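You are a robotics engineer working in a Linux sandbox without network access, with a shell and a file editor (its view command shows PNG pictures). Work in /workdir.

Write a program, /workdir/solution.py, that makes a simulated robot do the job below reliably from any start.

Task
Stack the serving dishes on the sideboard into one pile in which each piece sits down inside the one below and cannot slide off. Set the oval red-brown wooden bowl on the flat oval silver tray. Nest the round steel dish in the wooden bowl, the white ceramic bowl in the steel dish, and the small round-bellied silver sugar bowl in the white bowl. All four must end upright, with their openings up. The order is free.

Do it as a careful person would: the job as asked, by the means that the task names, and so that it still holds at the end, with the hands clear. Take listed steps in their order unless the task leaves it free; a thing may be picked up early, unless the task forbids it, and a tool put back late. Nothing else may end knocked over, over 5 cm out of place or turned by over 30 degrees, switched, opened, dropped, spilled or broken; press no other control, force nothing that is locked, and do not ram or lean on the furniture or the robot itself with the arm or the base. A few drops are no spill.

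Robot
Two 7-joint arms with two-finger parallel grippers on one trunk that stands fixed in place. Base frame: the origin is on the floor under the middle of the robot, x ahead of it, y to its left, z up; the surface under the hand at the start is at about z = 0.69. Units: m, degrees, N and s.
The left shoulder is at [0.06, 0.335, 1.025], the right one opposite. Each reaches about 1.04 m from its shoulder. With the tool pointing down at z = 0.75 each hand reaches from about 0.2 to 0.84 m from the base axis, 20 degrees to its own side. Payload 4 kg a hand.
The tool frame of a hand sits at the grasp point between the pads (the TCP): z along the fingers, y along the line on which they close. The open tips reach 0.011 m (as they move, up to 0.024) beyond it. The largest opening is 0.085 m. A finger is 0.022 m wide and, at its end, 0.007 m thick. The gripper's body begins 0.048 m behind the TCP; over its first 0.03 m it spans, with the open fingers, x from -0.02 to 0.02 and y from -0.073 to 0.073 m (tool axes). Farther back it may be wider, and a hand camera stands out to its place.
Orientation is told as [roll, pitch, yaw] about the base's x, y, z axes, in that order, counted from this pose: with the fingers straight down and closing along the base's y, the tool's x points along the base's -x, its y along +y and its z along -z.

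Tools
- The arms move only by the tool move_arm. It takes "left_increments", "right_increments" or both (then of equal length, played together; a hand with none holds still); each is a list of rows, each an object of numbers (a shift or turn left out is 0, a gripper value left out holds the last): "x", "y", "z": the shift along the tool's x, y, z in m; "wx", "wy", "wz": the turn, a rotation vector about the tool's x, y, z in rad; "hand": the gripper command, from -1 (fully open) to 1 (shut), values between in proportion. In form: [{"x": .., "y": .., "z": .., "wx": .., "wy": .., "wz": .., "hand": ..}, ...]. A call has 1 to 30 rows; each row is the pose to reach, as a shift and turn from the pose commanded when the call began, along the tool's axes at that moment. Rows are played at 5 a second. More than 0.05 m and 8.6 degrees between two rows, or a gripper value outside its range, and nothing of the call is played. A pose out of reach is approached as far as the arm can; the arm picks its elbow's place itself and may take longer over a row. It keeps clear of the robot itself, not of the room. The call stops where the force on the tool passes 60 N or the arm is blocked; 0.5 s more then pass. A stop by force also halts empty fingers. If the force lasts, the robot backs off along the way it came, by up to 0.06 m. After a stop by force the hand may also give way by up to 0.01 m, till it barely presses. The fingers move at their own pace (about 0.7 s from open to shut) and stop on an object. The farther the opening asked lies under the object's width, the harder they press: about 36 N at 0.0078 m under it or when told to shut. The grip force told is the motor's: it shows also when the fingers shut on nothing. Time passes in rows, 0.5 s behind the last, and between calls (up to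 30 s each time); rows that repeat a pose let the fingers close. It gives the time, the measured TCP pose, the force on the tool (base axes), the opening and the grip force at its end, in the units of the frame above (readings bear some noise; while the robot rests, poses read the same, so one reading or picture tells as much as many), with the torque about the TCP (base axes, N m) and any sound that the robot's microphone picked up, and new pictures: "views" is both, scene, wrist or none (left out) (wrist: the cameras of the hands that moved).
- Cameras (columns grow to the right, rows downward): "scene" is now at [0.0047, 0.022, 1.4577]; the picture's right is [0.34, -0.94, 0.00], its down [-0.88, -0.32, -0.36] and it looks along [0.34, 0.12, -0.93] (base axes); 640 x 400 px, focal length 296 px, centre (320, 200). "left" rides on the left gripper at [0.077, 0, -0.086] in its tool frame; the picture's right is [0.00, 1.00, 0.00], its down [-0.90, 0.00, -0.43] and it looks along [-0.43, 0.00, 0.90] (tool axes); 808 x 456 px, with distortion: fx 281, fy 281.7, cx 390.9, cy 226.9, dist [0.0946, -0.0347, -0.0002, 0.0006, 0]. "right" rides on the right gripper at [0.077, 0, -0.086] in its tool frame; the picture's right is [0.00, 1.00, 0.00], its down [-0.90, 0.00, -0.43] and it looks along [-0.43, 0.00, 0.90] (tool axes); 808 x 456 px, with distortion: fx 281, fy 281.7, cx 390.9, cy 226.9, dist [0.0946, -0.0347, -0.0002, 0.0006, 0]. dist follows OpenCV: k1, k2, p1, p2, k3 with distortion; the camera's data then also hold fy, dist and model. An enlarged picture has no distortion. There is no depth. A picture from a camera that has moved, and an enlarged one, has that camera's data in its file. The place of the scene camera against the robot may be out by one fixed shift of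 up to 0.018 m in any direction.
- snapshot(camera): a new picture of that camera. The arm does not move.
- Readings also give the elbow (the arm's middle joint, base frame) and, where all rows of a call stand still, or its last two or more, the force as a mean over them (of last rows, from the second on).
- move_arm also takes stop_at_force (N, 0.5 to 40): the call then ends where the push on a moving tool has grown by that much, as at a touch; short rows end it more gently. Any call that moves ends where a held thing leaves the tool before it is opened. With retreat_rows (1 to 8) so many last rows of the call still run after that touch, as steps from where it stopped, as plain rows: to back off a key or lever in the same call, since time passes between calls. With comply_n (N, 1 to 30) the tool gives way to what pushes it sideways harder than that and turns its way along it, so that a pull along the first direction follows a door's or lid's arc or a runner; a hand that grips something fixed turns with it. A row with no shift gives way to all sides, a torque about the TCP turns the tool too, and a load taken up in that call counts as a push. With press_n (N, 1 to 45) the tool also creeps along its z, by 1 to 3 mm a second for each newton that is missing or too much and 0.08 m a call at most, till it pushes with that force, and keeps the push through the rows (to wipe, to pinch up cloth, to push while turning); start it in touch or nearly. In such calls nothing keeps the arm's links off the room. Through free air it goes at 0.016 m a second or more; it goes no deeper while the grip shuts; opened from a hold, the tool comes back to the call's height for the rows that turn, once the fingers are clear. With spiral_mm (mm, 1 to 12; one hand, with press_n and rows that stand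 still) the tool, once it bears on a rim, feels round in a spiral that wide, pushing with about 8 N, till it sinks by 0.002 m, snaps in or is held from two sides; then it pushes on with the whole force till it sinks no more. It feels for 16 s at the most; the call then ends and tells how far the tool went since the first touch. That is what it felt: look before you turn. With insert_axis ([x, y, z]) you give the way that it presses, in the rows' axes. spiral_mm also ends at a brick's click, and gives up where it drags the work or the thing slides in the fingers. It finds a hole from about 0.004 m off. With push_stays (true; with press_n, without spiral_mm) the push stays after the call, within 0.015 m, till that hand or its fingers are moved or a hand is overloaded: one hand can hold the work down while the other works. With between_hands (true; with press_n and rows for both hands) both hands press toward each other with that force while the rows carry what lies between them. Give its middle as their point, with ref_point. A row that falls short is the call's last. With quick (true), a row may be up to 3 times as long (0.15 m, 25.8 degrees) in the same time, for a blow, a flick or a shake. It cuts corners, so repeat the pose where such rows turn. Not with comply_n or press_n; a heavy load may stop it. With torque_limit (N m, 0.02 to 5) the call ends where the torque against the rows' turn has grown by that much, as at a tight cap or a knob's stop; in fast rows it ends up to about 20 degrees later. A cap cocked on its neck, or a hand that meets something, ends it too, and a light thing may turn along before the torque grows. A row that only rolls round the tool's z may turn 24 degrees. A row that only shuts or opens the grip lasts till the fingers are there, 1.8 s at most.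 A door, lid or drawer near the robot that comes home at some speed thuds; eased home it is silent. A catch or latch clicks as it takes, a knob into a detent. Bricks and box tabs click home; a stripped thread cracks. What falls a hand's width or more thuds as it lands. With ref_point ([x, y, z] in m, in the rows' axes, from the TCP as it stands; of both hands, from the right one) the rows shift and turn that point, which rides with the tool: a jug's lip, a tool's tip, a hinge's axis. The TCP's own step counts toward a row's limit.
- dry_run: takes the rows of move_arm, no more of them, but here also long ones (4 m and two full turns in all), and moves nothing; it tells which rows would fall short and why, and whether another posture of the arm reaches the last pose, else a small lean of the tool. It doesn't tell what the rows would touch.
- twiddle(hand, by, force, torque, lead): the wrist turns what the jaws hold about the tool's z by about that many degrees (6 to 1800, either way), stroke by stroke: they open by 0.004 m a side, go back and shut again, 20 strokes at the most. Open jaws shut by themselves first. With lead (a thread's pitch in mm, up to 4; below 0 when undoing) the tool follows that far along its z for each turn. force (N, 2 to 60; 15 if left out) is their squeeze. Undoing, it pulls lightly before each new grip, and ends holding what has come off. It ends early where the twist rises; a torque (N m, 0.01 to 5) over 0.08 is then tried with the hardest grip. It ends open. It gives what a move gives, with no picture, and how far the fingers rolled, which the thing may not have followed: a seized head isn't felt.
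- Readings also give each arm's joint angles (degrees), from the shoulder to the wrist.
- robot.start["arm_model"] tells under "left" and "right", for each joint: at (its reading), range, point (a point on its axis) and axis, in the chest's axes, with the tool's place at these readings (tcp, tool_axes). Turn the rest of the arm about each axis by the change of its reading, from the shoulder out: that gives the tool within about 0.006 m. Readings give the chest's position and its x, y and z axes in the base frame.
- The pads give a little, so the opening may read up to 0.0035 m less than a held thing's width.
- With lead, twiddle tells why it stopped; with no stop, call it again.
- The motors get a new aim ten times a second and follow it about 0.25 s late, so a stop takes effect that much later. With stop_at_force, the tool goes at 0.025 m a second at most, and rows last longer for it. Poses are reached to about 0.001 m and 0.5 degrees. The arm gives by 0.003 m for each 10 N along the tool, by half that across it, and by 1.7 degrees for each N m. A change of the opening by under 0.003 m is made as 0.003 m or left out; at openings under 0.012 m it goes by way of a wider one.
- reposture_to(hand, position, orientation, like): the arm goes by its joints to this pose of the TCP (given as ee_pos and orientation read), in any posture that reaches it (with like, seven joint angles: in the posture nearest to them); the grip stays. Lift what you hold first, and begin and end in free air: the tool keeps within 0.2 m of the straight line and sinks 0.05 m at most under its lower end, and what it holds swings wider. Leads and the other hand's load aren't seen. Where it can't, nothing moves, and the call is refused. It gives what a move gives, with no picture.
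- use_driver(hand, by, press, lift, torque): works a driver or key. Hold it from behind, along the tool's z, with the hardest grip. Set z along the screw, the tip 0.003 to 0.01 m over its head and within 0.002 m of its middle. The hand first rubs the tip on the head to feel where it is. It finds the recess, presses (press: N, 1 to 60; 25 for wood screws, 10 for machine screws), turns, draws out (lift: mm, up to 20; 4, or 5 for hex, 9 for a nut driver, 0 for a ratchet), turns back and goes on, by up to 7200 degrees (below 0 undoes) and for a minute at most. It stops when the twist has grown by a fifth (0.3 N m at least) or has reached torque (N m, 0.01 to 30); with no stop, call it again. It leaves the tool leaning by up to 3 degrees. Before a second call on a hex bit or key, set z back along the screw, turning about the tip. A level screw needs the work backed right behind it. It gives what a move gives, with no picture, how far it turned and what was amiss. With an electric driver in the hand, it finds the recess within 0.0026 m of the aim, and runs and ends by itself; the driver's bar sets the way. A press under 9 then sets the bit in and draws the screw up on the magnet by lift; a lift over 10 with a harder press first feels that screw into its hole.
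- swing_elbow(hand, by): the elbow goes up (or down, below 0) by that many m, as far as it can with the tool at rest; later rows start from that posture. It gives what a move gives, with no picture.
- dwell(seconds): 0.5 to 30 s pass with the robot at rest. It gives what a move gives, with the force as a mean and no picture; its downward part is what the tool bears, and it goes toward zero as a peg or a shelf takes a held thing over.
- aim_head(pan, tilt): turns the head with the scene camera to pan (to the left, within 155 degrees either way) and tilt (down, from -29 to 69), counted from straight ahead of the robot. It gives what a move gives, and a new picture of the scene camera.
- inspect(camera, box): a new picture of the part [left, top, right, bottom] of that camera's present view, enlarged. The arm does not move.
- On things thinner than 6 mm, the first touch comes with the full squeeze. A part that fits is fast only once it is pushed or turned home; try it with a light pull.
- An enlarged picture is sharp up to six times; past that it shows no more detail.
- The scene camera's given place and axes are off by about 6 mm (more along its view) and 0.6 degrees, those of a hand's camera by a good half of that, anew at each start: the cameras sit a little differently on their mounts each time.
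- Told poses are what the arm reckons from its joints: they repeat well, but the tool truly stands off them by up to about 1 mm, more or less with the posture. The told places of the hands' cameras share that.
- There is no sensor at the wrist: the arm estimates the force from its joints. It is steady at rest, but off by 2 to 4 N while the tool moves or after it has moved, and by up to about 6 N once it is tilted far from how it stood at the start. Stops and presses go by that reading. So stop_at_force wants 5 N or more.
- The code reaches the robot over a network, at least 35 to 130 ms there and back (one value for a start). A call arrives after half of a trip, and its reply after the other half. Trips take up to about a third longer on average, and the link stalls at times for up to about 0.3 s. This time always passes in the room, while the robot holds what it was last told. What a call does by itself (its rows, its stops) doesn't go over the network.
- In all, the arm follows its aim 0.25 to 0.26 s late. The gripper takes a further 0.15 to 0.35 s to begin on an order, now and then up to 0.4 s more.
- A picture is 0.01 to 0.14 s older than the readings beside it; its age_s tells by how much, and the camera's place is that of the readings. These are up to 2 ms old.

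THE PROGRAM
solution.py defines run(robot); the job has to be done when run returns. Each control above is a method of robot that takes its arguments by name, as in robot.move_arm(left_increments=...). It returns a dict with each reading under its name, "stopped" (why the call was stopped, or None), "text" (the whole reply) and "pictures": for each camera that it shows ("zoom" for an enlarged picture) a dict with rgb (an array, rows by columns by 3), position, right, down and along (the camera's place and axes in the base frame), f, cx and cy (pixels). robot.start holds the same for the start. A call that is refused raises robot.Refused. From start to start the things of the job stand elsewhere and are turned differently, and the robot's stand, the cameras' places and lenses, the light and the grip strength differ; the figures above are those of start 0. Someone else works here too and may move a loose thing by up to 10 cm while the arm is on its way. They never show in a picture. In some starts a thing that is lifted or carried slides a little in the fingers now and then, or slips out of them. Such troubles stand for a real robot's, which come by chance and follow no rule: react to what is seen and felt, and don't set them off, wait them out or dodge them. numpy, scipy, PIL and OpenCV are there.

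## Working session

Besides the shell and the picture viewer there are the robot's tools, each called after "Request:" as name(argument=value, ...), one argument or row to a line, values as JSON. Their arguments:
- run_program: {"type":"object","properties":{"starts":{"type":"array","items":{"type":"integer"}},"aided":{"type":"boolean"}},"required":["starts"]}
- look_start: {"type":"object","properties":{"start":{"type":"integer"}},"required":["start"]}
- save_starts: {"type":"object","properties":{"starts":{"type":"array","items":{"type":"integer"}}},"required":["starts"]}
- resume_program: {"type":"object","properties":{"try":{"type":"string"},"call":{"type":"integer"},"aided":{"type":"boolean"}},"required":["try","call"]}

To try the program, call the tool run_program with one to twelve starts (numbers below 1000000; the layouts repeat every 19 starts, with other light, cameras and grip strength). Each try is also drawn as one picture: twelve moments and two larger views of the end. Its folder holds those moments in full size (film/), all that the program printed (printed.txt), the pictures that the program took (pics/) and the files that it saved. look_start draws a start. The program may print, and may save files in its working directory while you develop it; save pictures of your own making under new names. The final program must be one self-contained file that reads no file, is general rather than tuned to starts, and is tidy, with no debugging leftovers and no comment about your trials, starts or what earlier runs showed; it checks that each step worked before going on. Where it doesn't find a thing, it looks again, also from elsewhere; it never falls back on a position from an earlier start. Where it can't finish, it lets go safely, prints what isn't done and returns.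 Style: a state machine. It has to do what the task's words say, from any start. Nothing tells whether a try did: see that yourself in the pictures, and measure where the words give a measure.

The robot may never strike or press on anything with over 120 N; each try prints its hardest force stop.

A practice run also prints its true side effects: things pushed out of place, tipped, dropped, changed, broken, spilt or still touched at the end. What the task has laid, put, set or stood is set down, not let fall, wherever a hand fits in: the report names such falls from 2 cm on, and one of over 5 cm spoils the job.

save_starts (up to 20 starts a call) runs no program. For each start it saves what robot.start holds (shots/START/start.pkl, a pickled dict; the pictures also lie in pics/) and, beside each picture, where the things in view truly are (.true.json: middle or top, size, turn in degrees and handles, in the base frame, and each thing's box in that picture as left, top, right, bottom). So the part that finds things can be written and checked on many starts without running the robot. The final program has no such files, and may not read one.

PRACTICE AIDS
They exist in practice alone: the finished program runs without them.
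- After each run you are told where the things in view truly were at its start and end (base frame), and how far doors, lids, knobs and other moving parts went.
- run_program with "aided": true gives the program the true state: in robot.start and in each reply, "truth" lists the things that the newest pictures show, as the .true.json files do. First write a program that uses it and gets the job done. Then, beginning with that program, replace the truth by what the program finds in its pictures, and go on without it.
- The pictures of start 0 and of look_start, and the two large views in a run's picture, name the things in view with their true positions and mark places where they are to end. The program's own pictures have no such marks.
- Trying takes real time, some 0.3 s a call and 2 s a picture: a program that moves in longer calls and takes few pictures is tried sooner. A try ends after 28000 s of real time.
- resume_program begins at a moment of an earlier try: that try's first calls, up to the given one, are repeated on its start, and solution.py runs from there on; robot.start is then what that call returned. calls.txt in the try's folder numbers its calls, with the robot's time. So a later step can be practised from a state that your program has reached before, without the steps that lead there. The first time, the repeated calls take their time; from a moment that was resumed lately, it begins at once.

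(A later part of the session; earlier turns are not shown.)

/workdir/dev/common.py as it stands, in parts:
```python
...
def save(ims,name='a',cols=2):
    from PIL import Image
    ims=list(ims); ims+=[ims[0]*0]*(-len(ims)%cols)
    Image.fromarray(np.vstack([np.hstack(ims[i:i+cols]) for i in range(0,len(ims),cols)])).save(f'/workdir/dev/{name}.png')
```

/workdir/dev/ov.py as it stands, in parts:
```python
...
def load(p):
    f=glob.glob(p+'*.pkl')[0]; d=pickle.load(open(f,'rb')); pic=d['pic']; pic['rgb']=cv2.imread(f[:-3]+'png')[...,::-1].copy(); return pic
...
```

```bash
cd /workdir && sed -n 900,1335p solution.py
```

```text
    @property
    def loose(self):
        """Whether the dish has slid to the fingertips or swung far."""
        planned, now = (each.inverse().place(TIP * UP)[2] for each in (self.pinched, self.held))
        return now > planned + 0.012 or apart(self.held, self.pinched)[1] > 14

    def watch(self, tool, own_view, far_view):
        """See how the dish lies in the hand: its wall can slide out of the pads and swing about their middle."""
        fit, pads = Fit(self.dish, [own_view.blurred(), far_view], in_hand=True), backed(tool, -0.012)
        best = stay = fit.refine(tool @ self.lodged, (0.001, 0.001, 0.0012, 1.5, 1, 1), pads, rounds=9, count=200)
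        still_lying = self.origin.tilt > LYING and aside(best.pose, self.origin) < 0.01
        for slide in () if still_lying else (0.004, 0.01, 0.018):
            spread = (0.0015, 0.0015, 0.003, 2 + 400 * slide, 3 + 500 * slide, 1.5)
            slid = fit.refine(backed(tool, -slide) @ self.pinched, spread, pads)
            if slid.quality > max(best.quality, stay.quality + 0.1, FAINT):
                best, self.lodged = slid, tool.inverse() @ slid.pose
        if best.quality > FAINT:
            self.held = tool.inverse() @ best.pose


class Job:
    def __init__(self, robot):
        self.robot, self.arms = robot, Arms(robot)
        self.mounts = {}
        self.poses = {}
        self.bounds = np.full(GRID.shape[:2], LEVELS[-1], np.float32)
        self.clutter = self.bounds.copy()
        self.front = None
        self.errand = None
        self.close_views = []
        self.bad_picks = []
        self.handled = []
        self.setbacks = 0
        self.vain_sweeps = 0

    def run(self):
        state = State.GET_READY
        while state is not State.END:
            try:
                state = getattr(self, state.name.lower())()
            except self.robot.Refused as refusal:
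                state = self.setback(f"The robot refused: {refusal}", WAY_OUT.get(state, State.GIVE_UP))

    def setback(self, what, then, weight=1):
        print(what)
        self.setbacks += weight
        return then

    # ---- moving about

    def room(self, without=None):
        return Room(self.clutter, {dish: pose for dish, pose in self.poses.items() if dish is not without})

    def fly(self, hand, goal):
        """Take an empty hand over everything; where it comes down close to something, it feels its way."""
        room, opening = self.room(), self.arms.opening(hand)
        route = flight(hand, self.arms.tool(hand), goal, room, opening)
        if room.crowding(goal.place(hand_points(opening))):
            return self.arms.move(hand, route[:-1]) and self.arms.move(hand, [goal], 0.015, guard=12)
        return self.arms.move(hand, route)

    def straighten(self, hand, yaw=127):
        """Lift the hand to its own side and bring its arm into the posture with the elbow out."""
        goal, joints = lookout(hand, (0.42, 0.3, 1.1), (0, 0, yaw)), np.subtract(ELBOW_OUT, [0] * 6 + [yaw])
        if apart(self.arms.tool(hand), goal)[0] > 0.005:
            self.fly(hand, goal)
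        if abs(joints - self.arms.readings[hand + "_joint angles"]).max() > 15:
            try:
                self.arms.call("reposture_to", hand=hand, position=goal.p.tolist(),
                               orientation=[0, 0, SIDE[hand] * yaw], like=joints.tolist())
            except self.robot.Refused:
                print(f"The {hand} arm keeps its posture.")

    def rest(self):
        """Both hands to their resting lookouts, the lower one first."""
        for hand in sorted(SIDE, key=lambda each: self.arms.tool(each).p[2]):
            goal = lookout(hand, *LOOKOUTS[-1])
            if apart(self.arms.tool(hand), goal)[0] > 0.005:
                self.straighten(hand)
                self.fly(hand, goal)
            if self.arms.opening(hand) < 0.08:
                self.arms.grip(hand, FULL_OPENING)

    def stand_by(self, hand, *work):
        """Post the idle hand as a lookout, well clear of the other hand's poses."""
        reached = [SIDE[hand] * point[1] for tool in work for point in (tool.p, backed(tool, WRIST).p)]
        goal = lookout(hand, (0.31, max(max(reached) + 0.3, 0.3), 1.07), (12, 18, 180))
        if apart(self.arms.tool(hand), goal)[0] > 0.015:
            self.fly(hand, goal)

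    # ---- finding the dishes

    def look(self, hand):
        picture = self.robot.snapshot(camera=hand)["pictures"][hand]
        own, far = self.arms.tool(hand), self.arms.tool(other(hand))
        view = View(picture, [own.place(part) for part in finger_parts(self.arms.opening(hand))]
                    + [far.place(hand_points(self.arms.opening(other(hand))))])
        view.remount(self.mounts.get(hand, np.zeros(6)))
        return view

    def find(self, dish, views, everywhere=False):
        """Where a dish is now, or None. It may stand under the next one of the pile."""
        known, upper = self.poses.get(dish), NEXT.get(dish)
        hiders = [self.poses[each].place(body(each)) for each in PILE[PILE.index(dish) + 1:] if each in self.poses]
        cover = self.poses.get(upper)
        if not (known and cover and stands_at(cover, piled_height(upper))):
            covered = known and cover and aside(known, cover) < 0.05 and cover.p[2] > known.p[2]
            return self.find_bare(Fit(dish, views, hiders), everywhere) or (known if covered else None)
        if upper.a > dish.a:
            # The wider dish hides this one, but can stand so high only on it.
            return level(cover.p - upper.seat * UP)
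        edge = Fit(dish, views, hiders, "shaded" if dish is TRAY else None)
        under = edge.refine(level([*cover.p[:2], piled_height(dish)], known.yaw), (0.008, 0.008, 0, 0, 0, 5))
        if aside(known, cover) < 0.04:
            stay = edge.refine(known, (0.001, 0.001, 0, 0, 0, 1))
            if under.quality > max(stay.quality + 0.2, LIKELY):
                return under.pose
            if stay.quality > FAINT:
                return known
        return self.find_bare(Fit(dish, views, hiders), everywhere) or (under.pose if under.quality > LIKELY else None)

    def find_bare(self, fit, everywhere):
        """Where a dish stands in the open, or None. The place where it was last known is tried first."""
        dish, known = fit.dish, self.poses.get(fit.dish)
        best = stay = settled(fit, known) if known else Sighting(None, 0, 0)
        if stay.quality < SURE or stay.seen < 0.5:
            starts = fit.search(TABLE + dish.height, *(SEARCH_AREA if everywhere else around(known, 0.16)))
            if dish not in (TRAY, WOOD) and WOOD in self.poses:
                starts += fit.search(piled_height(dish), *around(self.poses[WOOD], 0.12), keep=1)
            ranked = sorted((settled(fit, start) for start in starts), key=lambda each: -each.support)
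            if ranked[0].support > max(stay.support, 0) + 0.3:
                best = ranked[0]
            if dish in self.handled and best.quality < SURE + 0.1:
                places = fit.search_belly(*around(known, 0.22)) if dish is SUGAR else [each.pose for each in ranked[:2]]
                fallen = max(map(fit.topple, places), key=lambda each: each.support)
                if fallen.support > max(best.support, 0.4) + 0.4 and fallen.pose.tilt > 6:
                    best = fallen
        if best.support > 0.3:
            return fit.face_handle(best.pose) if dish is SUGAR else best.pose
        return known if stay.support > -0.15 else None

    def find_all(self, views, everywhere=False):
        """Bring the dishes' poses up to date, from the top of the pile down. Gives those that weren't found."""
        missing = []
        for dish in reversed(PILE):
            pose = self.find(dish, views, everywhere)
            if pose:
                self.poses[dish] = pose
            else:
                missing.append(dish)
        return missing

    def map_clutter(self, views):
        carve(self.bounds, views, self.poses)
        self.clutter = solid(self.bounds, self.poses)

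    def open_links(self):
        """The dishes that aren't nested yet, each with its base, from the bottom up."""
        links, leeway = [], 1.0
        for base, dish in reversed(NEXT.items()):
            if {dish, base} <= self.poses.keys() and nested(dish, self.poses[dish], self.poses[base], leeway):
                leeway = 1.5  # what lies under this one is harder to see
            else:
                links.insert(0, (dish, base))
        return links

    # ---- planning an errand

    def seat_in(self, dish, base, yaw):
        """The pose in which a dish sits in its base; a single handle gets some room."""
        return level([*self.poses[base].p[:2], piled_height(dish)], yaw) @ level((-0.06 * sum(dish.handles), 0, 0))

    def hindrance(self, dish, base):
        """The dish that has to be stood on the sideboard before this one can be nested, or None."""
        pose, seat = self.poses[dish], self.seat_in(dish, base, self.poses[base].yaw)
        needed = footprint(dish, pose) | footprint(dish, seat) | footprint(base, self.poses[base])
        for upper in PILE[:PILE.index(dish):-1]:
            if (footprint(upper, self.poses[upper]) & needed).sum() > 8:
                return upper
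        if aside(pose, seat) > base.b:
            return dish if pose.tilt > LYING else None
        return dish if self.handled[-2:] == [dish, dish] else None

    def plan_aside(self, dish, near):
        ys = [pose.p[1] for pose in self.poses.values()]
        spot = self.room(dish).free_spot(dish, near, self.front, (min(ys) - 0.4, max(ys)))
        return None if spot is None else self.plan(dish, None, [level(spot, yaw) for yaw in range(0, 360, 15)])

    def plan_nesting(self, dish, base):
        yaws = self.poses[base].yaw + np.arange(0, 360, 180 if dish.oval else 15)
        return self.plan(dish, base, [self.seat_in(dish, base, yaw) for yaw in yaws])

    def plan(self, dish, base, targets):
        """The best hand, grasp and target that the arm can carry through, or None."""
        pose, room = self.poses[dish], self.room(dish)
        entering, leaving = (np.vstack([points, points - 0.06 * UP])
                             for points in map(hand_points, (ENTRY_OPENING, EXIT_OPENING)))
        options = []
        for grasp, awkward in grasps(dish, (0, 25, -25, 50, -50) if pose.tilt > LYING else (0,)):
            pick, places = pose @ grasp, [target @ grasp for target in targets]
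            tight = awkward + 3 * (room.crowding(pick.place(entering))
                                   + room.crowding(np.array([place.place(leaving) for place in places])))
            for hand in SIDE:
                failed = sum(hand == each and apart(pick, bad)[0] < 0.04 for each, bad in self.bad_picks)
                costs = tight + 5 * failed + strain(hand, pick) + [
                    strain(hand, place) + abs(swing(hand, pick, place)) / 150 for place in places]
                if costs.min() < 50:
                    errand = Errand(dish, base, hand, grasp.inverse(), pose, targets[costs.argmin()])
                    options.append((costs.min(), errand, None))
        while options:  # cheapest first; an option goes back into the list once its carry is known
            options.sort(key=lambda option: option[0])
            cost, errand, route = options.pop(0)
            hand, pick, place = errand.hand, errand.tool_at(pose), errand.tool_at(errand.target)
            if route is None:
                effort, route = haul(hand, dish, pose, errand.target, errand.held, room, self.front)
                options.append((cost + effort, errand, route))
                continue
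            self.stand_by(other(hand), pick, place)
            self.straighten(hand)
            way_in = flight(hand, self.arms.tool(hand), backed(pick, 0.06), room, ENTRY_OPENING)
            if self.arms.can_reach(hand, [*way_in, pick, pick, *route, backed(place, 0.06), place]):
                return errand
        return None

    def hitch(self, what):
        """Try once more with the dish in hand, or else put it back."""
        self.errand.hitches += 1
        return State.CARRY if self.errand.hitches < 4 else self.setback(what, State.PUT_BACK)

    # ---- states

    def get_ready(self):
        for hand in sorted(SIDE, key=lambda each: SIDE[each] * self.arms.tool(each).p[1]):
            self.straighten(hand, 0)
        return State.SWEEP

    def sweep(self):
        """Look from many sides: set the cameras right, find the dishes and map the clutter."""
        views, shift = [], SWEEP_SHIFTS[self.vain_sweeps % len(SWEEP_SHIFTS)]
        for hand in SIDE:
            own = []
            for position, angles in LOOKOUTS:
                self.fly(hand, lookout(hand, np.add(position, shift), angles))
                own.append(self.look(hand))
            if hand not in self.mounts:
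                self.mounts[hand] = mount_error(own, self.arms.tool(hand))
                for view in own:
                    view.remount(self.mounts[hand])
            views += own
        missing = self.find_all(views, everywhere=True)
        if missing:
            self.vain_sweeps += 1
            again = State.GET_READY if self.setbacks < MOST_SETBACKS else State.GIVE_UP
            return self.setback("Not found: " + ", ".join(dish.name for dish in missing), again, 6)
        self.bounds[:] = LEVELS[-1]
        self.map_clutter(views)
        if self.front is None:
            self.front = min(pose.p[0] for pose in self.poses.values())
        return State.CHOOSE

    def survey(self):
        """A quick look from the resting places, to check the last step and to see what has moved."""
        self.rest()
        views, self.close_views = self.close_views + [self.look(hand) for hand in SIDE], []
        if self.find_all(views):
            return State.GET_READY
        self.map_clutter(views)
        return State.CHOOSE

    def choose(self):
        links = self.open_links()
        if not links:
            print("The pile is complete.")
            return State.END
        if self.setbacks >= MOST_SETBACKS or len(self.handled) >= MOST_GRIPS:
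            return State.GIVE_UP
        dish, base = links[0]
        if hindrance := self.hindrance(dish, base):
            dish = hindrance
            self.errand = self.plan_aside(dish, self.poses[dish].p)
        else:
            self.errand = (self.plan_nesting(dish, base)
                           or self.plan_aside(dish, (self.poses[dish].p + self.poses[base].p) / 2))
        if self.errand is None:
            return self.setback(f"No way to move the {dish.name}.", State.GET_READY, 4)
        if self.errand.base is None:
            return self.setback(f"The {dish.name} has to go to a free spot first.", State.REACH)
        if aside(self.errand.origin, self.errand.target) < 0.05:
            return self.setback(f"The {dish.name} doesn't sit right.", State.REACH)
        return State.REACH

    def reach(self):
        """Bring the open fingers over the rim, with a look at the dish before and after the way down."""
        errand = self.errand
        dish, hand = errand.dish, errand.hand

        def still_there():
            self.close_views = [self.look(hand)]
            sighting = settled(Fit(dish, self.close_views), errand.origin)
            shift, angle = apart(sighting.pose, errand.origin)
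            return sighting.pose if sighting.quality > LIKELY and shift < 0.012 and angle < 12 else None

        self.arms.grip(hand, ENTRY_OPENING)
        if not self.fly(hand, backed(errand.tool_at(errand.origin), 0.06)):
            self.bad_picks.append((hand, errand.tool_at(errand.origin)))
            return self.setback(f"The hand didn't get to the {dish.name}.", State.SURVEY)
        pose = still_there()
        if not pose:
            return self.setback(f"The {dish.name} isn't where it was.", State.SURVEY)
        if aside(pose, errand.origin) > 0.005:
            errand.origin = self.poses[dish] = pose
        pick = errand.tool_at(errand.origin)
        if not self.arms.move(hand, [backed(pick, 0.04), pick], 0.006, guard=9):
            self.bad_picks.append((hand, pick))
            return self.setback(f"The fingers met something at the {dish.name}.", State.RELEASE)
        if errand.origin.tilt < LYING and not still_there():
            return self.setback(f"The {dish.name} isn't between the fingers.", State.RELEASE)
        return State.GRIP

    def grip(self):
        dish, hand = self.errand.dish, self.errand.hand
        self.handled.append(dish)
        self.arms.grip(hand, 0)
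        if not self.arms.holding(hand) or self.arms.opening(hand) > dish.wall:
            self.bad_picks.append((hand, self.arms.tool(hand)))
            return self.setback(f"The fingers didn't get the {dish.name} alone.", State.RELEASE)
        self.arms.move(hand, [self.arms.tool(hand).shifted(0.025 * UP)], 0.012)
        return State.CARRY

    def carry(self):
        """Look at the dish in the hand and at its base, then go one stretch of the way."""
        errand = self.errand
        dish, base, hand = errand.dish, errand.base, errand.hand
        tool = self.arms.tool(hand)
        self.poses[dish] = tool @ errand.held
        if not self.arms.holding(hand):
            return self.setback(f"The {dish.name} slipped out.", State.RELEASE)
        views = [self.look(hand), self.look(other(hand))]
        errand.watch(tool, *views)
        pose = self.poses[dish] = tool @ errand.held
        room = self.room(dish)
        if (errand.loose or errand.hitches) and room.is_free(dish, pose) and pose.p[0] > self.front - 0.02:
            askew = dish.roll and pose.tilt > 12
            return self.setback(f"The {dish.name} needs a new grip.", State.TURN_UPRIGHT if askew else State.SET_DOWN)
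        base_pose = base and self.find(base, views)
        if base_pose and aside(base_pose, self.poses[base]) > 0.008:
            spin = wrapped(base_pose.yaw - self.poses[base].yaw, 180) if dish.oval else 0
            self.poses[base] = base_pose
            errand.target, room = self.seat_in(dish, base, errand.target.yaw + spin), self.room(dish)
        route = haul(hand, dish, pose, errand.target, errand.held, room, self.front)[1]
        if aside(pose, errand.target) < 0.015 and apart(tool, route[-1])[1] < 10:
            return State.LOWER if base_pose or not base else self.hitch(f"The {base.name} isn't to be seen.")
        gone = np.cumsum([apart(first, last)[0] for first, last in zip([tool, *route], route)])
        leg = route if gone[-1] < 0.3 else route[:np.searchsorted(gone, min(0.3, gone[-1] - 0.2)) + 1]
        arrived = self.arms.move(hand, leg, 0.028, guard=12 if errand.loose else None)
        errand.legs += 1
        if (not arrived or errand.legs > MOST_LEGS) and self.arms.holding(hand):
            return self.hitch(f"The {dish.name} can't be carried on.")
        return State.CARRY

    def lower(self):
        errand = self.errand
        hand, place = errand.hand, errand.tool_at(errand.target)
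        above = place.shifted((self.arms.tool(hand).p[2] - place.p[2]) * UP)
        self.arms.move(hand, [above, place.shifted(-0.002 * UP)], 0.005, guard=7)
        self.poses[errand.dish] = self.arms.tool(hand) @ errand.held
        if self.arms.holding(hand) and self.arms.tool(hand).p[2] - place.p[2] > 0.011:
            self.arms.move(hand, [above], 0.015)
            return self.hitch(f"The {errand.dish.name} doesn't go down.")
        return State.RELEASE

    def put_back(self):
        """Take the dish back to where it stood, unless that is what has failed."""
        errand = self.errand
        self.bad_picks.append((errand.hand, errand.tool_at(errand.origin)))
        if errand.target is errand.origin:
            return State.SET_DOWN
        errand.base, errand.target = None, errand.origin
        errand.legs = errand.hitches = 0
        return State.CARRY

    def turn_upright(self):
        """Level a dish that hangs askew and would topple, over a spot nearby where the arm has room for that."""
        errand = self.errand
        dish, hand, pose = errand.dish, errand.hand, self.poses[errand.dish]
        room = self.room(dish)

        def cost(spot):
            tool = errand.tool_at(spot)
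            tight = room.crowding(np.vstack([tool.place(hand_points(0.01)), spot.place(dish.rings(12)[3])]))
            return tight + strain(hand, tool) + 40 * aside(spot, pose) + 50 * (not room.is_free(dish, spot))

        spot = min((level([*(pose.p[:2] + shift), TABLE + dish.height], pose.yaw)
                    for shift in product((0, 0.02, 0.04, 0.06), (0, -0.03, 0.03, -0.06, 0.06))), key=cost)
        place = errand.tool_at(spot)
        above = place.shifted(max(pose.p[2] - spot.p[2], 0.01) * UP)
        if room.is_free(dish, spot) and self.arms.can_reach(hand, [above, place]):
            self.arms.move(hand, [above], 0.01, guard=12)
            self.poses[dish] = self.arms.tool(hand) @ errand.held
        return State.SET_DOWN

    def set_down(self):
        """Lower the dish, as it hangs, onto what is under it."""
        errand = self.errand
        dish, hand = errand.dish, errand.hand
        tool, pose = self.arms.tool(hand), self.poses[dish]
        standing = self.poses[dish] = level([*pose.p[:2], TABLE + dish.height], pose.yaw)
        drop = backed(tool, -TIP).p[2] - backed(errand.tool_at(standing), -TIP).p[2]
        self.arms.move(hand, [tool.shifted(-drop * UP)], 0.005, guard=7)
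        return State.RELEASE

    def release(self):
        """Loosen the grip so that the dish settles between the pads, then open it and back away."""
        hand = self.errand.hand
        width = self.arms.opening(hand)
        if self.arms.holding(hand):
            self.arms.grip(hand, width + 0.005)
            self.arms.grip(hand, max(EXIT_OPENING, width + 0.012))
        elif width < EXIT_OPENING - 0.002:
            self.arms.grip(hand, EXIT_OPENING)
        self.arms.move(hand, [backed(self.arms.tool(hand), 0.08)], 0.015, guard=12)
        self.close_views = [self.look(hand), self.look(other(hand))]
        return State.SURVEY

    def give_up(self):
        for dish, base in self.open_links():
            print(f"Not done: the {dish.name} doesn't sit in the {base.name}.")
        self.rest()
        return State.END


def run(robot):
    Job(robot).run()
```

```bash
cd /workdir && python3 - <<'E'
from PIL import Image, ImageDraw
import json
names="160_left 162_left 166_left 167_right 171_left 172_right 179_left 180_right".split()
W,H=606,342
out=Image.new('RGB',(W*2,H*4))
for i,n in enumerate(names):
    im=Image.open(f'runs/041_start131/pics/{n}.png').convert('RGB').resize((W,H))
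    d=json.load(open(f'runs/041_start131/pics/{n}.json'))
    ImageDraw.Draw(im).text((4,4),n+' '+str([round(v,3) for v in d.get('position',[])]),fill=(255,255,0))
    out.paste(im,((i%2)*W,(i//2)*H))
out.save('/tmp/s131.png')
E
ls dev; cat dev/build.sh
```

```text
a.png
b.png
brief.py
build.sh
calls.py
cands.pkl
carries.py
cmp.py
col.py
col2.py
common.py
crop.py
drop.py
e1.py
e2.py
e3.py
e4.py
e5.py
ev1.py
ev10.py
ev10b.py
ev2.py
ev3.py
ev4.py
ev4b.py
ev5.py
ev6.py
ev6b.py
ev7.py
ev8.py
ev8b.py
ev9.py
fa.pkl
fault.py
fb.pkl
feat.py
feat2.py
fit1.py
fit2.pkl
fit2.py
fit3.py
fit4.py
fit5.py
fit6.py
fit7.py
fit8.py
hook.py
lib0.py
m0.png
m12.png
m18.png
m6.png
mem.py
mkdata.py
mkdrop.sh
mkmaps.py
mont.py
o1.txt
o2.txt
o3.txt
out.png
ov.py
replay.py
rp.py
s69.pkl
seed.py
snaps.pkl
sum.py
t1.py
t10.py
t11.py
t12.py
t13.py
t14.py
t15.py
t2.py
t20.py
t21.py
t22.py
t23.py
t24.py
t25.py
t26.py
t3.py
t30.py
t31.py
t32.py
t33.py
t34.py
t35.py
t36.py
t37.py
t38.py
t39.py
t4.py
t40.py
t41.py
t42.py
t43.py
t5.py
t50.py
t51.py
t52.py
t53.py
t54.py
t6.py
t7.py
t8.py
t9.py
tipped.pkl
tp.py
tr.py
truth19.pkl
#!/bin/bash
cd /workdir; cat src/p[1-5]_*.py > solution.py; [ "$1" = final ] || cat dev/hook.py >> solution.py; [ "$1" = fault ] && cat dev/fault.py >> solution.py; python3 -c "import ast;ast.parse(open('/workdir/solution.py').read())"; wc -l solution.py
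```

View /tmp/s131.png

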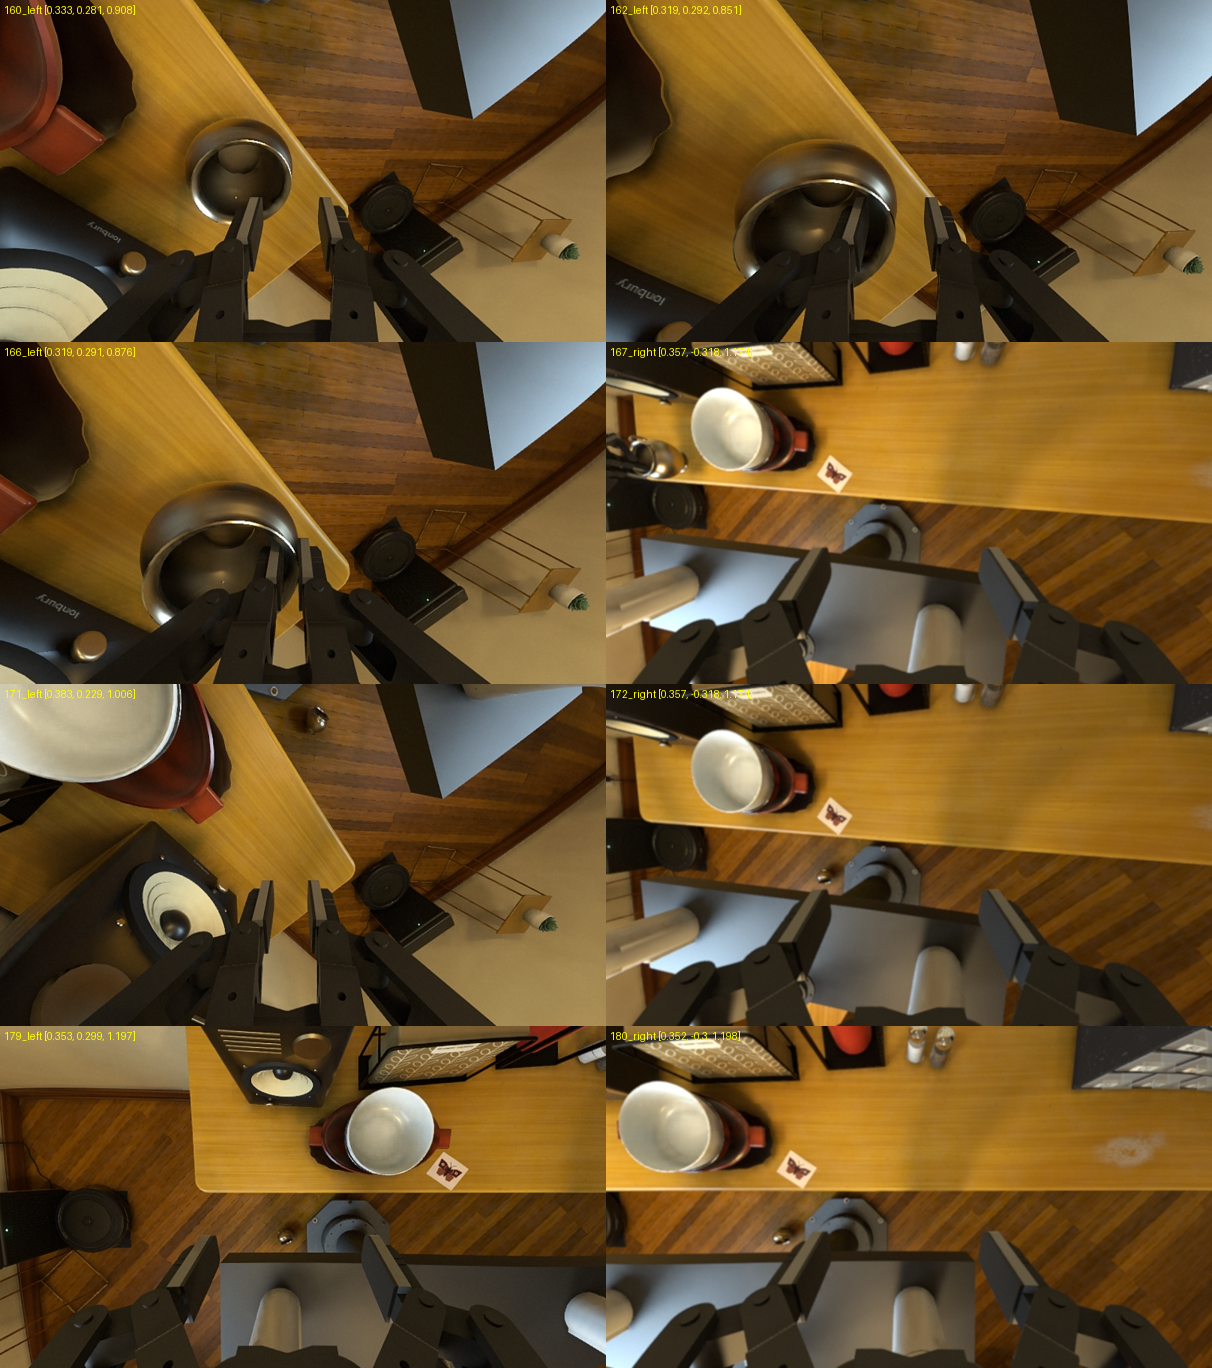

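```bash
cd /workdir && for k in "sugar bowl slipped" "sugar bowl needs a new" "white bowl slipped" "white bowl needs a new" "steel dish slipped" "steel dish needs a new" "wooden bowl slipped" "wooden bowl needs a new"; do echo "$k: $(grep -l "$k" runs/*/printed.txt | sed 's#runs/##; s#/printed.txt##' | tr '\n' ' ')"; done; ls runs | wc -l; ls; sed -n 1,80p dev/hook.py; echo ----; cat dev/fault.py | head -60; echo ----; cat dev/drop.py | head -70; cat dev/mkdrop.sh
```

```text
sugar bowl slipped: 009_start19 009_start37 011_start37 019_start50 020_start39 020_start40 020_start41 020_start43 020_start44 020_start45 029_start46 029_start47 029_start48 029_start49 029_start51 029_start52 032_start96 033_start96 034_start96 035_start96 037_start96 041_start131 
sugar bowl needs a new: 022_start40 032_start96 033_start113 034_start96 037_start96 038_start96 039_start116 040_start129 
white bowl slipped: 020_start39 020_start40 020_start41 020_start43 020_start44 020_start45 028_start58 029_start46 029_start47 029_start48 029_start49 029_start52 039_start120 
white bowl needs a new: 028_start56 028_start60 040_start124 
steel dish slipped: 018_start42 020_start39 020_start40 020_start41 020_start43 020_start45 029_start46 029_start48 029_start52 031_start80 032_start83 
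steel dish needs a new: 
wooden bowl slipped: 013_start32 020_start39 020_start40 020_start43 020_start44 020_start45 029_start48 029_start49 029_start51 
wooden bowl needs a new: 032_start97 040_start123 
160
data
dev
final_039.py
pics
runs
shots
solution.py
src
src_010
src_012
src_017
src_019
src_027
src_028
src_030
src_031
src_032
src_033
src_039
start0

import pickle as _pk, time as _time
_TN={TRAY:'silver tray',WOOD:'wooden bowl',STEEL:'steel parts dish',WHITE:'water bowl',SUGAR:'silver sugar bowl'}
_SN={TRAY:'tray',WOOD:'wood',STEEL:'steel',WHITE:'white',SUGAR:'sugar'}
class _Tap:
    def __init__(s, robot):
        s._r=robot; s.start=robot.start; s.Refused=robot.Refused; s.log=[]; s.truth={}; s.busy=(); s.out=[]; s.t=0; s._add('start',{},robot.start)
    def _add(s,name,kw,rep):
        rep=dict(rep); s.t=rep.get('t',s.t); i=len(s.log)
        rep['pictures']={c:{**p,'rgb':cv2.imencode('.png',np.ascontiguousarray(p['rgb']))[1].tobytes()} for c,p in (rep.get('pictures') or {}).items()}
        s.log.append((name,kw,rep))
        for t in rep.get('truth') or []:
            if 'centre' in t:
                o=s.truth.get(t['name']); s.truth[t['name']]=t
                if o and t['name'] not in s.busy and np.linalg.norm(np.subtract(o['centre'],t['centre']))>0.005: s.out.append('**MOVED@%d %s %s->%s yaw %s->%s tilt %s'%(i,t['name'],o['centre'],t['centre'],o.get('yaw'),t.get('yaw'),t.get('tilt')))
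        if rep.get('stopped'): s.out.append('!!@%d %s'%(i,rep['stopped'][10:75]))
        txt=rep.get('text') or ''
        if name=='dry_run' and 'short' in txt: s.out.append('dry:'+txt[:5]+txt[txt.find('('):][:48])
        if name=='move_arm' and 'out of reach' in txt: s.out.append('SHORT@%d '%i+txt[txt.find('(',txt.find('out of reach')):][:75].split('\n')[0])
        if 'leant' in txt: s.out.append('!!LEANT@%d '%i+[l for l in txt.split('\n') if 'leant' in l][0])
        if name=='move_arm' and 'sound' in txt: s.out.append('SOUND@%d '%i+txt[txt.find('sound'):][:60].split('\n')[0])
    def __getattr__(s,name):
        f=getattr(s._r,name)
        def g(**kw):
            rep=f(**kw); s._add(name,kw,rep); return rep
        return g
def _err(tap,d,p):
    t=tap.truth.get(_TN[d])
    if not t: return ' [%.3f %.3f %.3f] t%.0f'%(*p.p,p.tilt)
    c=np.array(t['centre'],float); yaw=np.radians(t['yaw'])
    if d is SUGAR: c[:2]-=0.0105*np.array([np.cos(yaw),np.sin(yaw)])
    e=(p.p-p.R[:,2]*d.height/2-c)*1000
    return ' e%d,%d,%d'%tuple(np.round(e))+(' t%.0f/%s'%(p.tilt,t.get('tilt')) if p.tilt>.5 or t.get('tilt') else '')+(' y%.0f'%wrapped(p.yaw-t['yaw'],180 if d.oval else 360) if d.handles else '')
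def _traced(tap,write):
    global print
    j=Job(tap); out=tap.out; qs=[]; held=[]; inside=[0]
    ref0=Fit.refine; find0=Job.find; set0=settled; print0=print
    def ref(s,start,spread,pivot=None,*a,**k):
        r=ref0(s,start,spread,pivot,*a,**k)
        if inside[0]: pass
        elif pivot is not None: held.append(r)
        else: qs.append('c%.2f'%r.quality)
        return r
    def sett(fit,start):
        inside[0]+=1; r=set0(fit,start); inside[0]-=1
        qs.append('%.2f/%.1f'%(r.quality,r.seen)+(_err(tap,fit.dish,r.pose) if st.name=='REACH' else '')); return r
    top0=Fit.topple
    def top(s,up):
        inside[0]+=1; r=top0(s,up); inside[0]-=1
        qs.append('T%.2f/%.1f'%(r.quality,r.seen)); return r
    Fit.topple=top
    def find(s,d,*a,**k):
        qs.clear(); r=find0(s,d,*a,**k); out.append('%s %s%s'%(_SN[d],' '.join(qs),_err(tap,d,r) if r else ' NONE')); qs.clear(); return r
    Fit.refine=ref; Job.find=find; globals()['settled']=sett
    globals()['print']=lambda *a: (print0(*a),out.append('>>> '+' '.join(map(str,a))))
    st=State.GET_READY
    if '_seed' in globals(): st=_seed(j,tap) or State.CARRY
    elif tap.t>5:
        j.handled=[WOOD,STEEL,WHITE,SUGAR]; j.front=0.33
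        for d in PILE:
            c=tap.truth.get(_TN[d])
            if c: j.poses[d]=level(np.add(c['centre'],(0,0,d.height/2)),c['yaw'])
        j.poses[SUGAR]=level([*(j.poses.get(SUGAR) or j.poses[WHITE]).p[:2]+(0.02,-0.02),0.85])
        out.append('seeded %d'%len(j.poses))
    try:
        while st is not State.END:
            e=j.errand; tap.busy=(_TN[e.dish],) if e and st.name in('GRIP','CARRY','LOWER','RELEASE','PUT_BACK','SET_DOWN','TURN_UPRIGHT') else ()
            if st.name=='CARRY': tool0=j.arms.tool(e.hand); n0=len(tap.log); 
            if st.name=='CARRY':
                look0=j.look; snap={}
                def look(h): v=look0(h); snap.update(tap.truth); return v
                j.look=look
            nx=getattr(j,st.name.lower())(); e=j.errand
            if st.name=='CARRY': del j.look
            if held:
                b=Sighting(tool0@e.held,0,held[0].seen); h=e.held; now=tap.truth; tap.truth=snap; up=h.R[:,2]; g=h.inverse()
                out.insert(0,'HELD %s/%.1f%s lean%.0f pitch%.0f deep%.0f'%(','.join('%.2f'%x.quality for x in held),b.seen,_err(tap,e.dish,b.pose),np.degrees(np.arcsin(up[1]*np.sign(h.p[1])*-1)),np.degrees(np.arcsin(up[0])),-g.place(UP*TIP)[2]*1e3)); tap.truth=now; held.clear()
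            if st.name=='REACH': out[:0]=qs; qs.clear()
            if st.name=='CHOOSE' and nx.name=='REACH':
                pk,pl=e.tool_at(e.origin),e.tool_at(e.target); az=lambda t,p: np.degrees(np.arctan2(*(t.p-p.p)[1::-1]))
----

# practice only: let each dish go once during its carry, to exercise the recovery
_FAULT=dict(dishes=(WOOD,STEEL,WHITE,SUGAR),reach={WOOD:0.12,STEEL:0.15,WHITE:0.15,SUGAR:0.16},abort=True)
_carry0=Job.carry; _move0=Arms.move; _setback0=Job.setback
def _carry(j):
    e=j.errand
    if not hasattr(j,'_drops'):
        rng=np.random.default_rng(int(abs(j.robot.start['left_ee_pos'][0])*1e4)+int(_time.time()))
        j._drops={d:rng.uniform(0.02,_FAULT['reach'][d]) for d in _FAULT['dishes']}
    if e.dish in j._drops and e.base and aside(e.origin,e.target)>0.06:
        def move(hand,way,step=0.045,guard=None):
            near=[i for i,w in enumerate(way) if aside(w@e.held,e.target)<j._drops[e.dish]]
            if not near: return _move0(j.arms,hand,way,step,guard)
            _move0(j.arms,hand,way[:near[0]+1],step,guard); p=(j.arms.tool(hand)@e.held).p
            j.arms.grip(hand,j.arms.opening(hand)+0.008); j.arms.grip(hand,0.024); j.arms.grip(hand,0)
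            t=j.robot.truth.get(_TN[e.dish],{})
            j.robot.out.append('FAULT %s let go %.3f from the target at %s -> %s tilt %s'%(_SN[e.dish],j._drops.pop(e.dish),p.round(3),t.get('centre'),t.get('tilt')))
            return False
        j.arms.move=move
    try: return _carry0(j)
    finally: j.arms.__dict__.pop('move',None)
Job.carry=_carry
def _setback(j,what,then,weight=1):
    r=_setback0(j,what,then,weight)
    if 'slipped' in what: j.setbacks-=weight
    return State.END if _FAULT['abort'] and what.startswith('Not found') else r
Job.setback=_setback
----

def _trial(j,tap):
    g0=grasps
    def g(dish,slants):
        for tool,c in g0(dish,slants):
            v=(j.poses[dish]@tool).p-j.poses[dish].p
            if abs(wrapped(np.degrees(np.arctan2(v[1],v[0]))-_AZ))<16: yield tool,c
    globals()['grasps']=g
    def release():
        e=j.errand; t=j.arms.tool(e.hand); print('tool',t.p.round(3),'dish',(t@e.held).p.round(3))
        for i in range(5):
            r=tap.snapshot(camera=e.hand if i%2==0 else other(e.hand))
            for x in r.get('truth') or []:
                if x['name']=='silver sugar bowl': print(i,x['centre'],x.get('tilt'),x.get('yaw'))
            if i<4: tap.dwell(seconds=0.5)
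        return State.END
    j.release=release
    return State.CHOOSE
#!/bin/bash
cd /workdir; dev/build.sh >/dev/null; cat dev/seed.py dev/drop.py >> solution.py; echo "_AZ=$1" >> solution.py
```

```bash
cd /workdir && ls runs | head -40 | tr '\n' ' '; echo; for d in $(ls runs | head -14); do echo "== $d: $(wc -l < runs/$d/solution.py) lines"; head -c 400 runs/$d/printed.txt; echo; done
```

```text
002_start0 003_start0 004_start0 005_start19 005_start20 005_start21 005_start22 005_start26 005_start27 005_start28 005_start30 005_start31 005_start32 005_start36 005_start37 006_start19 006_start26 006_start30 006_start37 007_start19 008_start19 008_start37 009_start19 009_start26 009_start30 009_start37 010_start19 010_start26 010_start37 011_start20 011_start21 011_start26 011_start37 012_start22 012_start23 012_start24 012_start25 012_start27 012_start28 013_start29 
== 002_start0: 93 lines
dict_keys(['stopped', 'text', 't', 'left_ee_pos', 'left_orientation', 'left_wrist_force', 'left_moment', 'left_grip_width', 'left_grip_force', 'left_joint angles', 'left_elbow', 'right_ee_pos', 'right_orientation', 'right_wrist_force', 'right_moment', 'right_grip_width', 'right_grip_force', 'right_joint angles', 'right_elbow', 'chest position', 'chest axes', 'head pan, tilt', 'truth', 'pictures', 
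== 003_start0: 95 lines
go right [ 0.4 -0.4  1. ] -> [0.4003, -0.3993, 0.9999] [0.1, -0.3, -0.1] F [2.2, 1.9, -0.5] M [-0.17, 0.36, -0.13] w 0.0853 0.1 [-68.3, 26.3, -79.2, 105.0, 27.3, 71.5, 161.1] None
go left [0.401 0.326 0.9  ] -> [0.4003, 0.3259, 0.8996] [-0.1, -0.1, 0.0] F [0.0, -1.3, 1.4] M [0.24, 0.06, -0.04] w 0.0853 0.1 [-29.0, 20.3, -37.4, 117.5, 16.5, 47.2, 162.1] None
go left [0.341 0.326 0.76 ] -> [0.3411, 
== 004_start0: 105 lines
go left [0.4  0.55 1.05] -> [0.4, 0.5486, 1.0504] [0.1, 0.0, 0.0] F [-1.6, 0.2, 1.0] M [0.12, -0.2, -0.06] w 0.0853 0.1 [-81.2, 37.5, -86.2, 88.5, 37.5, 88.8, 175.2] None
go right [ 0.4 -0.3  1. ] -> [0.3996, -0.3005, 1.0002] [0.0, -0.1, -0.1] F [-0.2, 1.8, -0.6] M [-0.11, -0.03, -0.09] w 0.0853 0.1 [-51.1, 21.6, -73.9, 105.8, 22.3, 69.3, 150.0] None
go right [0.37  0.011 0.9  ] -> [0.37, 0.0124, 
== 005_start19: 70 lines
go left [0.49  0.188 1.1  ] -> [0.4896, 0.1875, 1.1] [0.0, -0.1, 0.0] F [-0.5, -1.2, -0.6] M [0.4, -0.22, -0.18] w 0.0852 0.0 [-7.3, 24.0, -41.4, 72.1, 15.7, 89.4, 148.3] None
go right [ 0.477 -0.22   1.1  ] -> [0.4774, -0.2205, 1.1006] [0.1, -0.2, -0.2] F [1.3, 0.1, 0.5] M [-0.22, 0.3, -0.11] w 0.0852 0.1 [-24.2, 27.7, -64.9, 76.0, 24.9, 91.1, 142.5] None
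go left [0.34 0.5  1.1 ] -> [0.3398, 0.50
== 005_start20: 70 lines
go left [ 0.356 -0.011  1.1  ] -> [0.356, -0.0107, 1.0999] [-0.1, -0.1, 0.0] F [0.6, 0.9, -1.1] M [-0.03, 0.03, 0.05] w 0.085 0.1 [48.8, 19.0, 0.0, 73.5, 0.0, 87.5, 131.2] None
go right [ 0.495 -0.542  1.1  ] -> [0.4952, -0.542, 1.1] [0.0, -0.1, -0.1] F [1.3, -0.2, 0.4] M [0.03, 0.26, 0.19] w 0.085 0.0 [-1.0, 26.8, 44.1, 67.6, -18.4, 92.3, -139.0] None
go left [0.34 0.5  1.1 ] -> [0.3407, 0.4999, 
== 005_start21: 70 lines
go left [ 0.354 -0.043  1.1  ] -> [0.3533, -0.0432, 1.1] [0.0, 0.0, 0.0] F [-1.6, 1.0, 0.9] M [-0.16, -0.28, -0.06] w 0.0852 0.0 [52.9, 22.3, 2.0, 68.5, -0.8, 89.2, 128.9] None
go right [ 0.504 -0.55   1.1  ] -> [0.5034, -0.5504, 1.1008] [-0.1, -0.1, 0.0] F [0.6, -0.6, 0.3] M [-0.06, -0.07, -0.06] w 0.0852 0.1 [-4.2, 27.9, 40.6, 64.8, -17.8, 93.0, -139.6] None
go left [0.34 0.5  1.1 ] -> [0.3402, 
== 005_start22: 70 lines
go left [ 0.356 -0.023  1.1  ] -> [0.3553, -0.0224, 1.101] [-0.1, -0.2, -0.1] F [-0.7, 0.7, 0.1] M [-0.1, -0.04, -0.05] w 0.085 0.0 [46.7, 20.3, -5.0, 71.6, 1.8, 88.0, 128.7] None
go right [ 0.459 -0.594  1.1  ] -> [0.4583, -0.5937, 1.1006] [0.0, -0.1, 0.0] F [0.1, 0.5, -0.7] M [0.11, 0.07, -0.03] w 0.085 0.0 [-14.7, 24.0, 31.7, 68.7, -12.4, 90.5, -136.0] None
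go left [0.34 0.5  1.1 ] -> [0.3398, 
== 005_start26: 70 lines
go left [ 0.434 -0.075  1.1  ] -> [0.4337, -0.0745, 1.1] [-0.1, -0.1, 0.0] F [0.4, -0.9, 0.6] M [0.05, 0.2, -0.12] w 0.0853 0.0 [48.5, 34.4, 3.2, 48.7, -1.8, 96.8, 134.0] None
go right [ 0.43  -0.532  1.1  ] -> [0.4304, -0.5313, 1.1001] [0.0, -0.1, 0.1] F [-0.2, -0.5, -0.9] M [0.11, -0.01, -0.09] w 0.0853 0.1 [0.0, 16.4, 40.1, 80.3, -10.6, 86.9, -140.5] None
go left [0.34 0.5  1.1 ] -> [0.3404, 0.
== 005_start27: 70 lines
go left [ 0.518 -0.081  1.1  ] -> [0.5173, -0.0806, 1.101] [-0.1, -0.1, 0.0] F [0.2, -0.6, 0.7] M [0.07, -0.01, -0.12] w 0.0853 0.1 [41.3, 49.6, -2.5, 19.5, 2.0, 110.7, 137.8] None
go right [ 0.493 -0.55   1.1  ] -> [0.4936, -0.5499, 1.1003] [-0.1, -0.1, 0.0] F [0.4, 0.1, -1.0] M [0.04, 0.18, 0.04] w 0.0853 0.1 [-1.1, 27.4, 46.1, 67.2, -19.5, 92.7, -137.3] None
go left [0.34 0.5  1.1 ] -> [0.3405,
== 005_start28: 70 lines
go left [0.355 0.028 1.1  ] -> [0.3546, 0.0286, 1.1004] [-0.2, 0.0, 0.1] F [0.3, -1.2, -1.0] M [0.06, -0.06, -0.02] w 0.0853 0.2 [46.1, 14.7, 0.9, 79.3, -0.3, 85.9, 134.8] None
go right [ 0.515 -0.402  1.1  ] -> [0.5146, -0.4024, 1.1005] [0.0, -0.1, 0.0] F [-1.2, 0.5, -2.4] M [-0.04, -0.24, -0.15] w 0.0853 0.1 [25.2, 26.1, 57.7, 73.0, -21.9, 92.1, -151.3] None
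go left [0.34 0.5  1.1 ] -> [0.341, 0
== 005_start30: 70 lines
go left [ 0.357 -0.006  1.1  ] -> [0.3568, -0.0062, 1.1] [-0.1, -0.1, -0.1] F [0.2, 0.1, -0.9] M [0.0, 0.42, -0.08] w 0.0852 0.0 [52.9, 18.4, 6.6, 74.4, -2.1, 87.2, 133.6] None
go right [ 0.433 -0.517  1.1  ] -> [0.433, -0.5165, 1.0998] [0.0, -0.2, 0.0] F [0.2, -0.9, -0.3] M [0.15, 0.02, -0.03] w 0.0852 0.1 [-0.3, 15.3, 36.1, 81.2, -9.0, 86.3, -144.0] None
go left [0.34 0.5  1.1 ] -> [0.3403, 0.49
== 005_start31: 70 lines
go left [ 0.356 -0.019  1.1  ] -> [0.3559, -0.0189, 1.1001] [0.0, -0.1, 0.0] F [0.1, -0.4, -2.6] M [0.23, -0.18, -0.21] w 0.0851 0.2 [50.8, 19.8, 1.8, 72.2, -0.6, 87.9, 131.0] None
go right [ 0.355 -0.505  1.1  ] -> [0.3552, -0.5046, 1.1] [-0.1, -0.2, 0.0] F [0.4, 0.3, 0.0] M [-0.09, 0.09, -0.01] w 0.0851 0.0 [-2.1, 3.6, 31.2, 93.2, -2.0, 83.4, -146.5] None
go left [0.34 0.5  1.1 ] -> [0.3397, 0.4
== 005_start32: 70 lines
go left [ 0.354 -0.043  1.1  ] -> [0.3535, -0.0426, 1.0997] [0.0, -0.1, -0.1] F [-0.7, 0.2, -0.2] M [0.12, -0.02, -0.15] w 0.0852 0.1 [41.1, 23.5, -17.4, 68.1, 6.9, 89.4, 122.8] None
go right [ 0.462 -0.578  1.1  ] -> [0.4622, -0.5774, 1.1003] [0.0, 0.0, -0.1] F [2.3, 0.6, -0.7] M [-0.02, 0.27, 0.0] w 0.0852 0.1 [-11.5, 23.4, 33.2, 69.8, -12.6, 90.3, -137.7] None
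go left [0.34 0.5  1.1 ] -> [0.340
== 005_start36: 70 lines
go left [ 0.354 -0.04   1.1  ] -> [0.354, -0.0397, 1.1005] [0.0, 0.0, 0.0] F [0.1, 1.4, 0.2] M [-0.26, 0.03, -0.12] w 0.0853 0.1 [52.7, 22.0, 2.1, 68.9, -0.8, 89.1, 129.3] None
go right [ 0.492 -0.589  1.1  ] -> [0.4917, -0.5891, 1.0999] [-0.1, -0.2, 0.0] F [-0.1, 1.0, -3.5] M [-0.12, -0.12, -0.01] w 0.0853 0.0 [-12.1, 28.3, 35.2, 62.9, -16.0, 93.1, -136.9] None
go left [0.34 0.5  1.1 ] -> [0.3398
```

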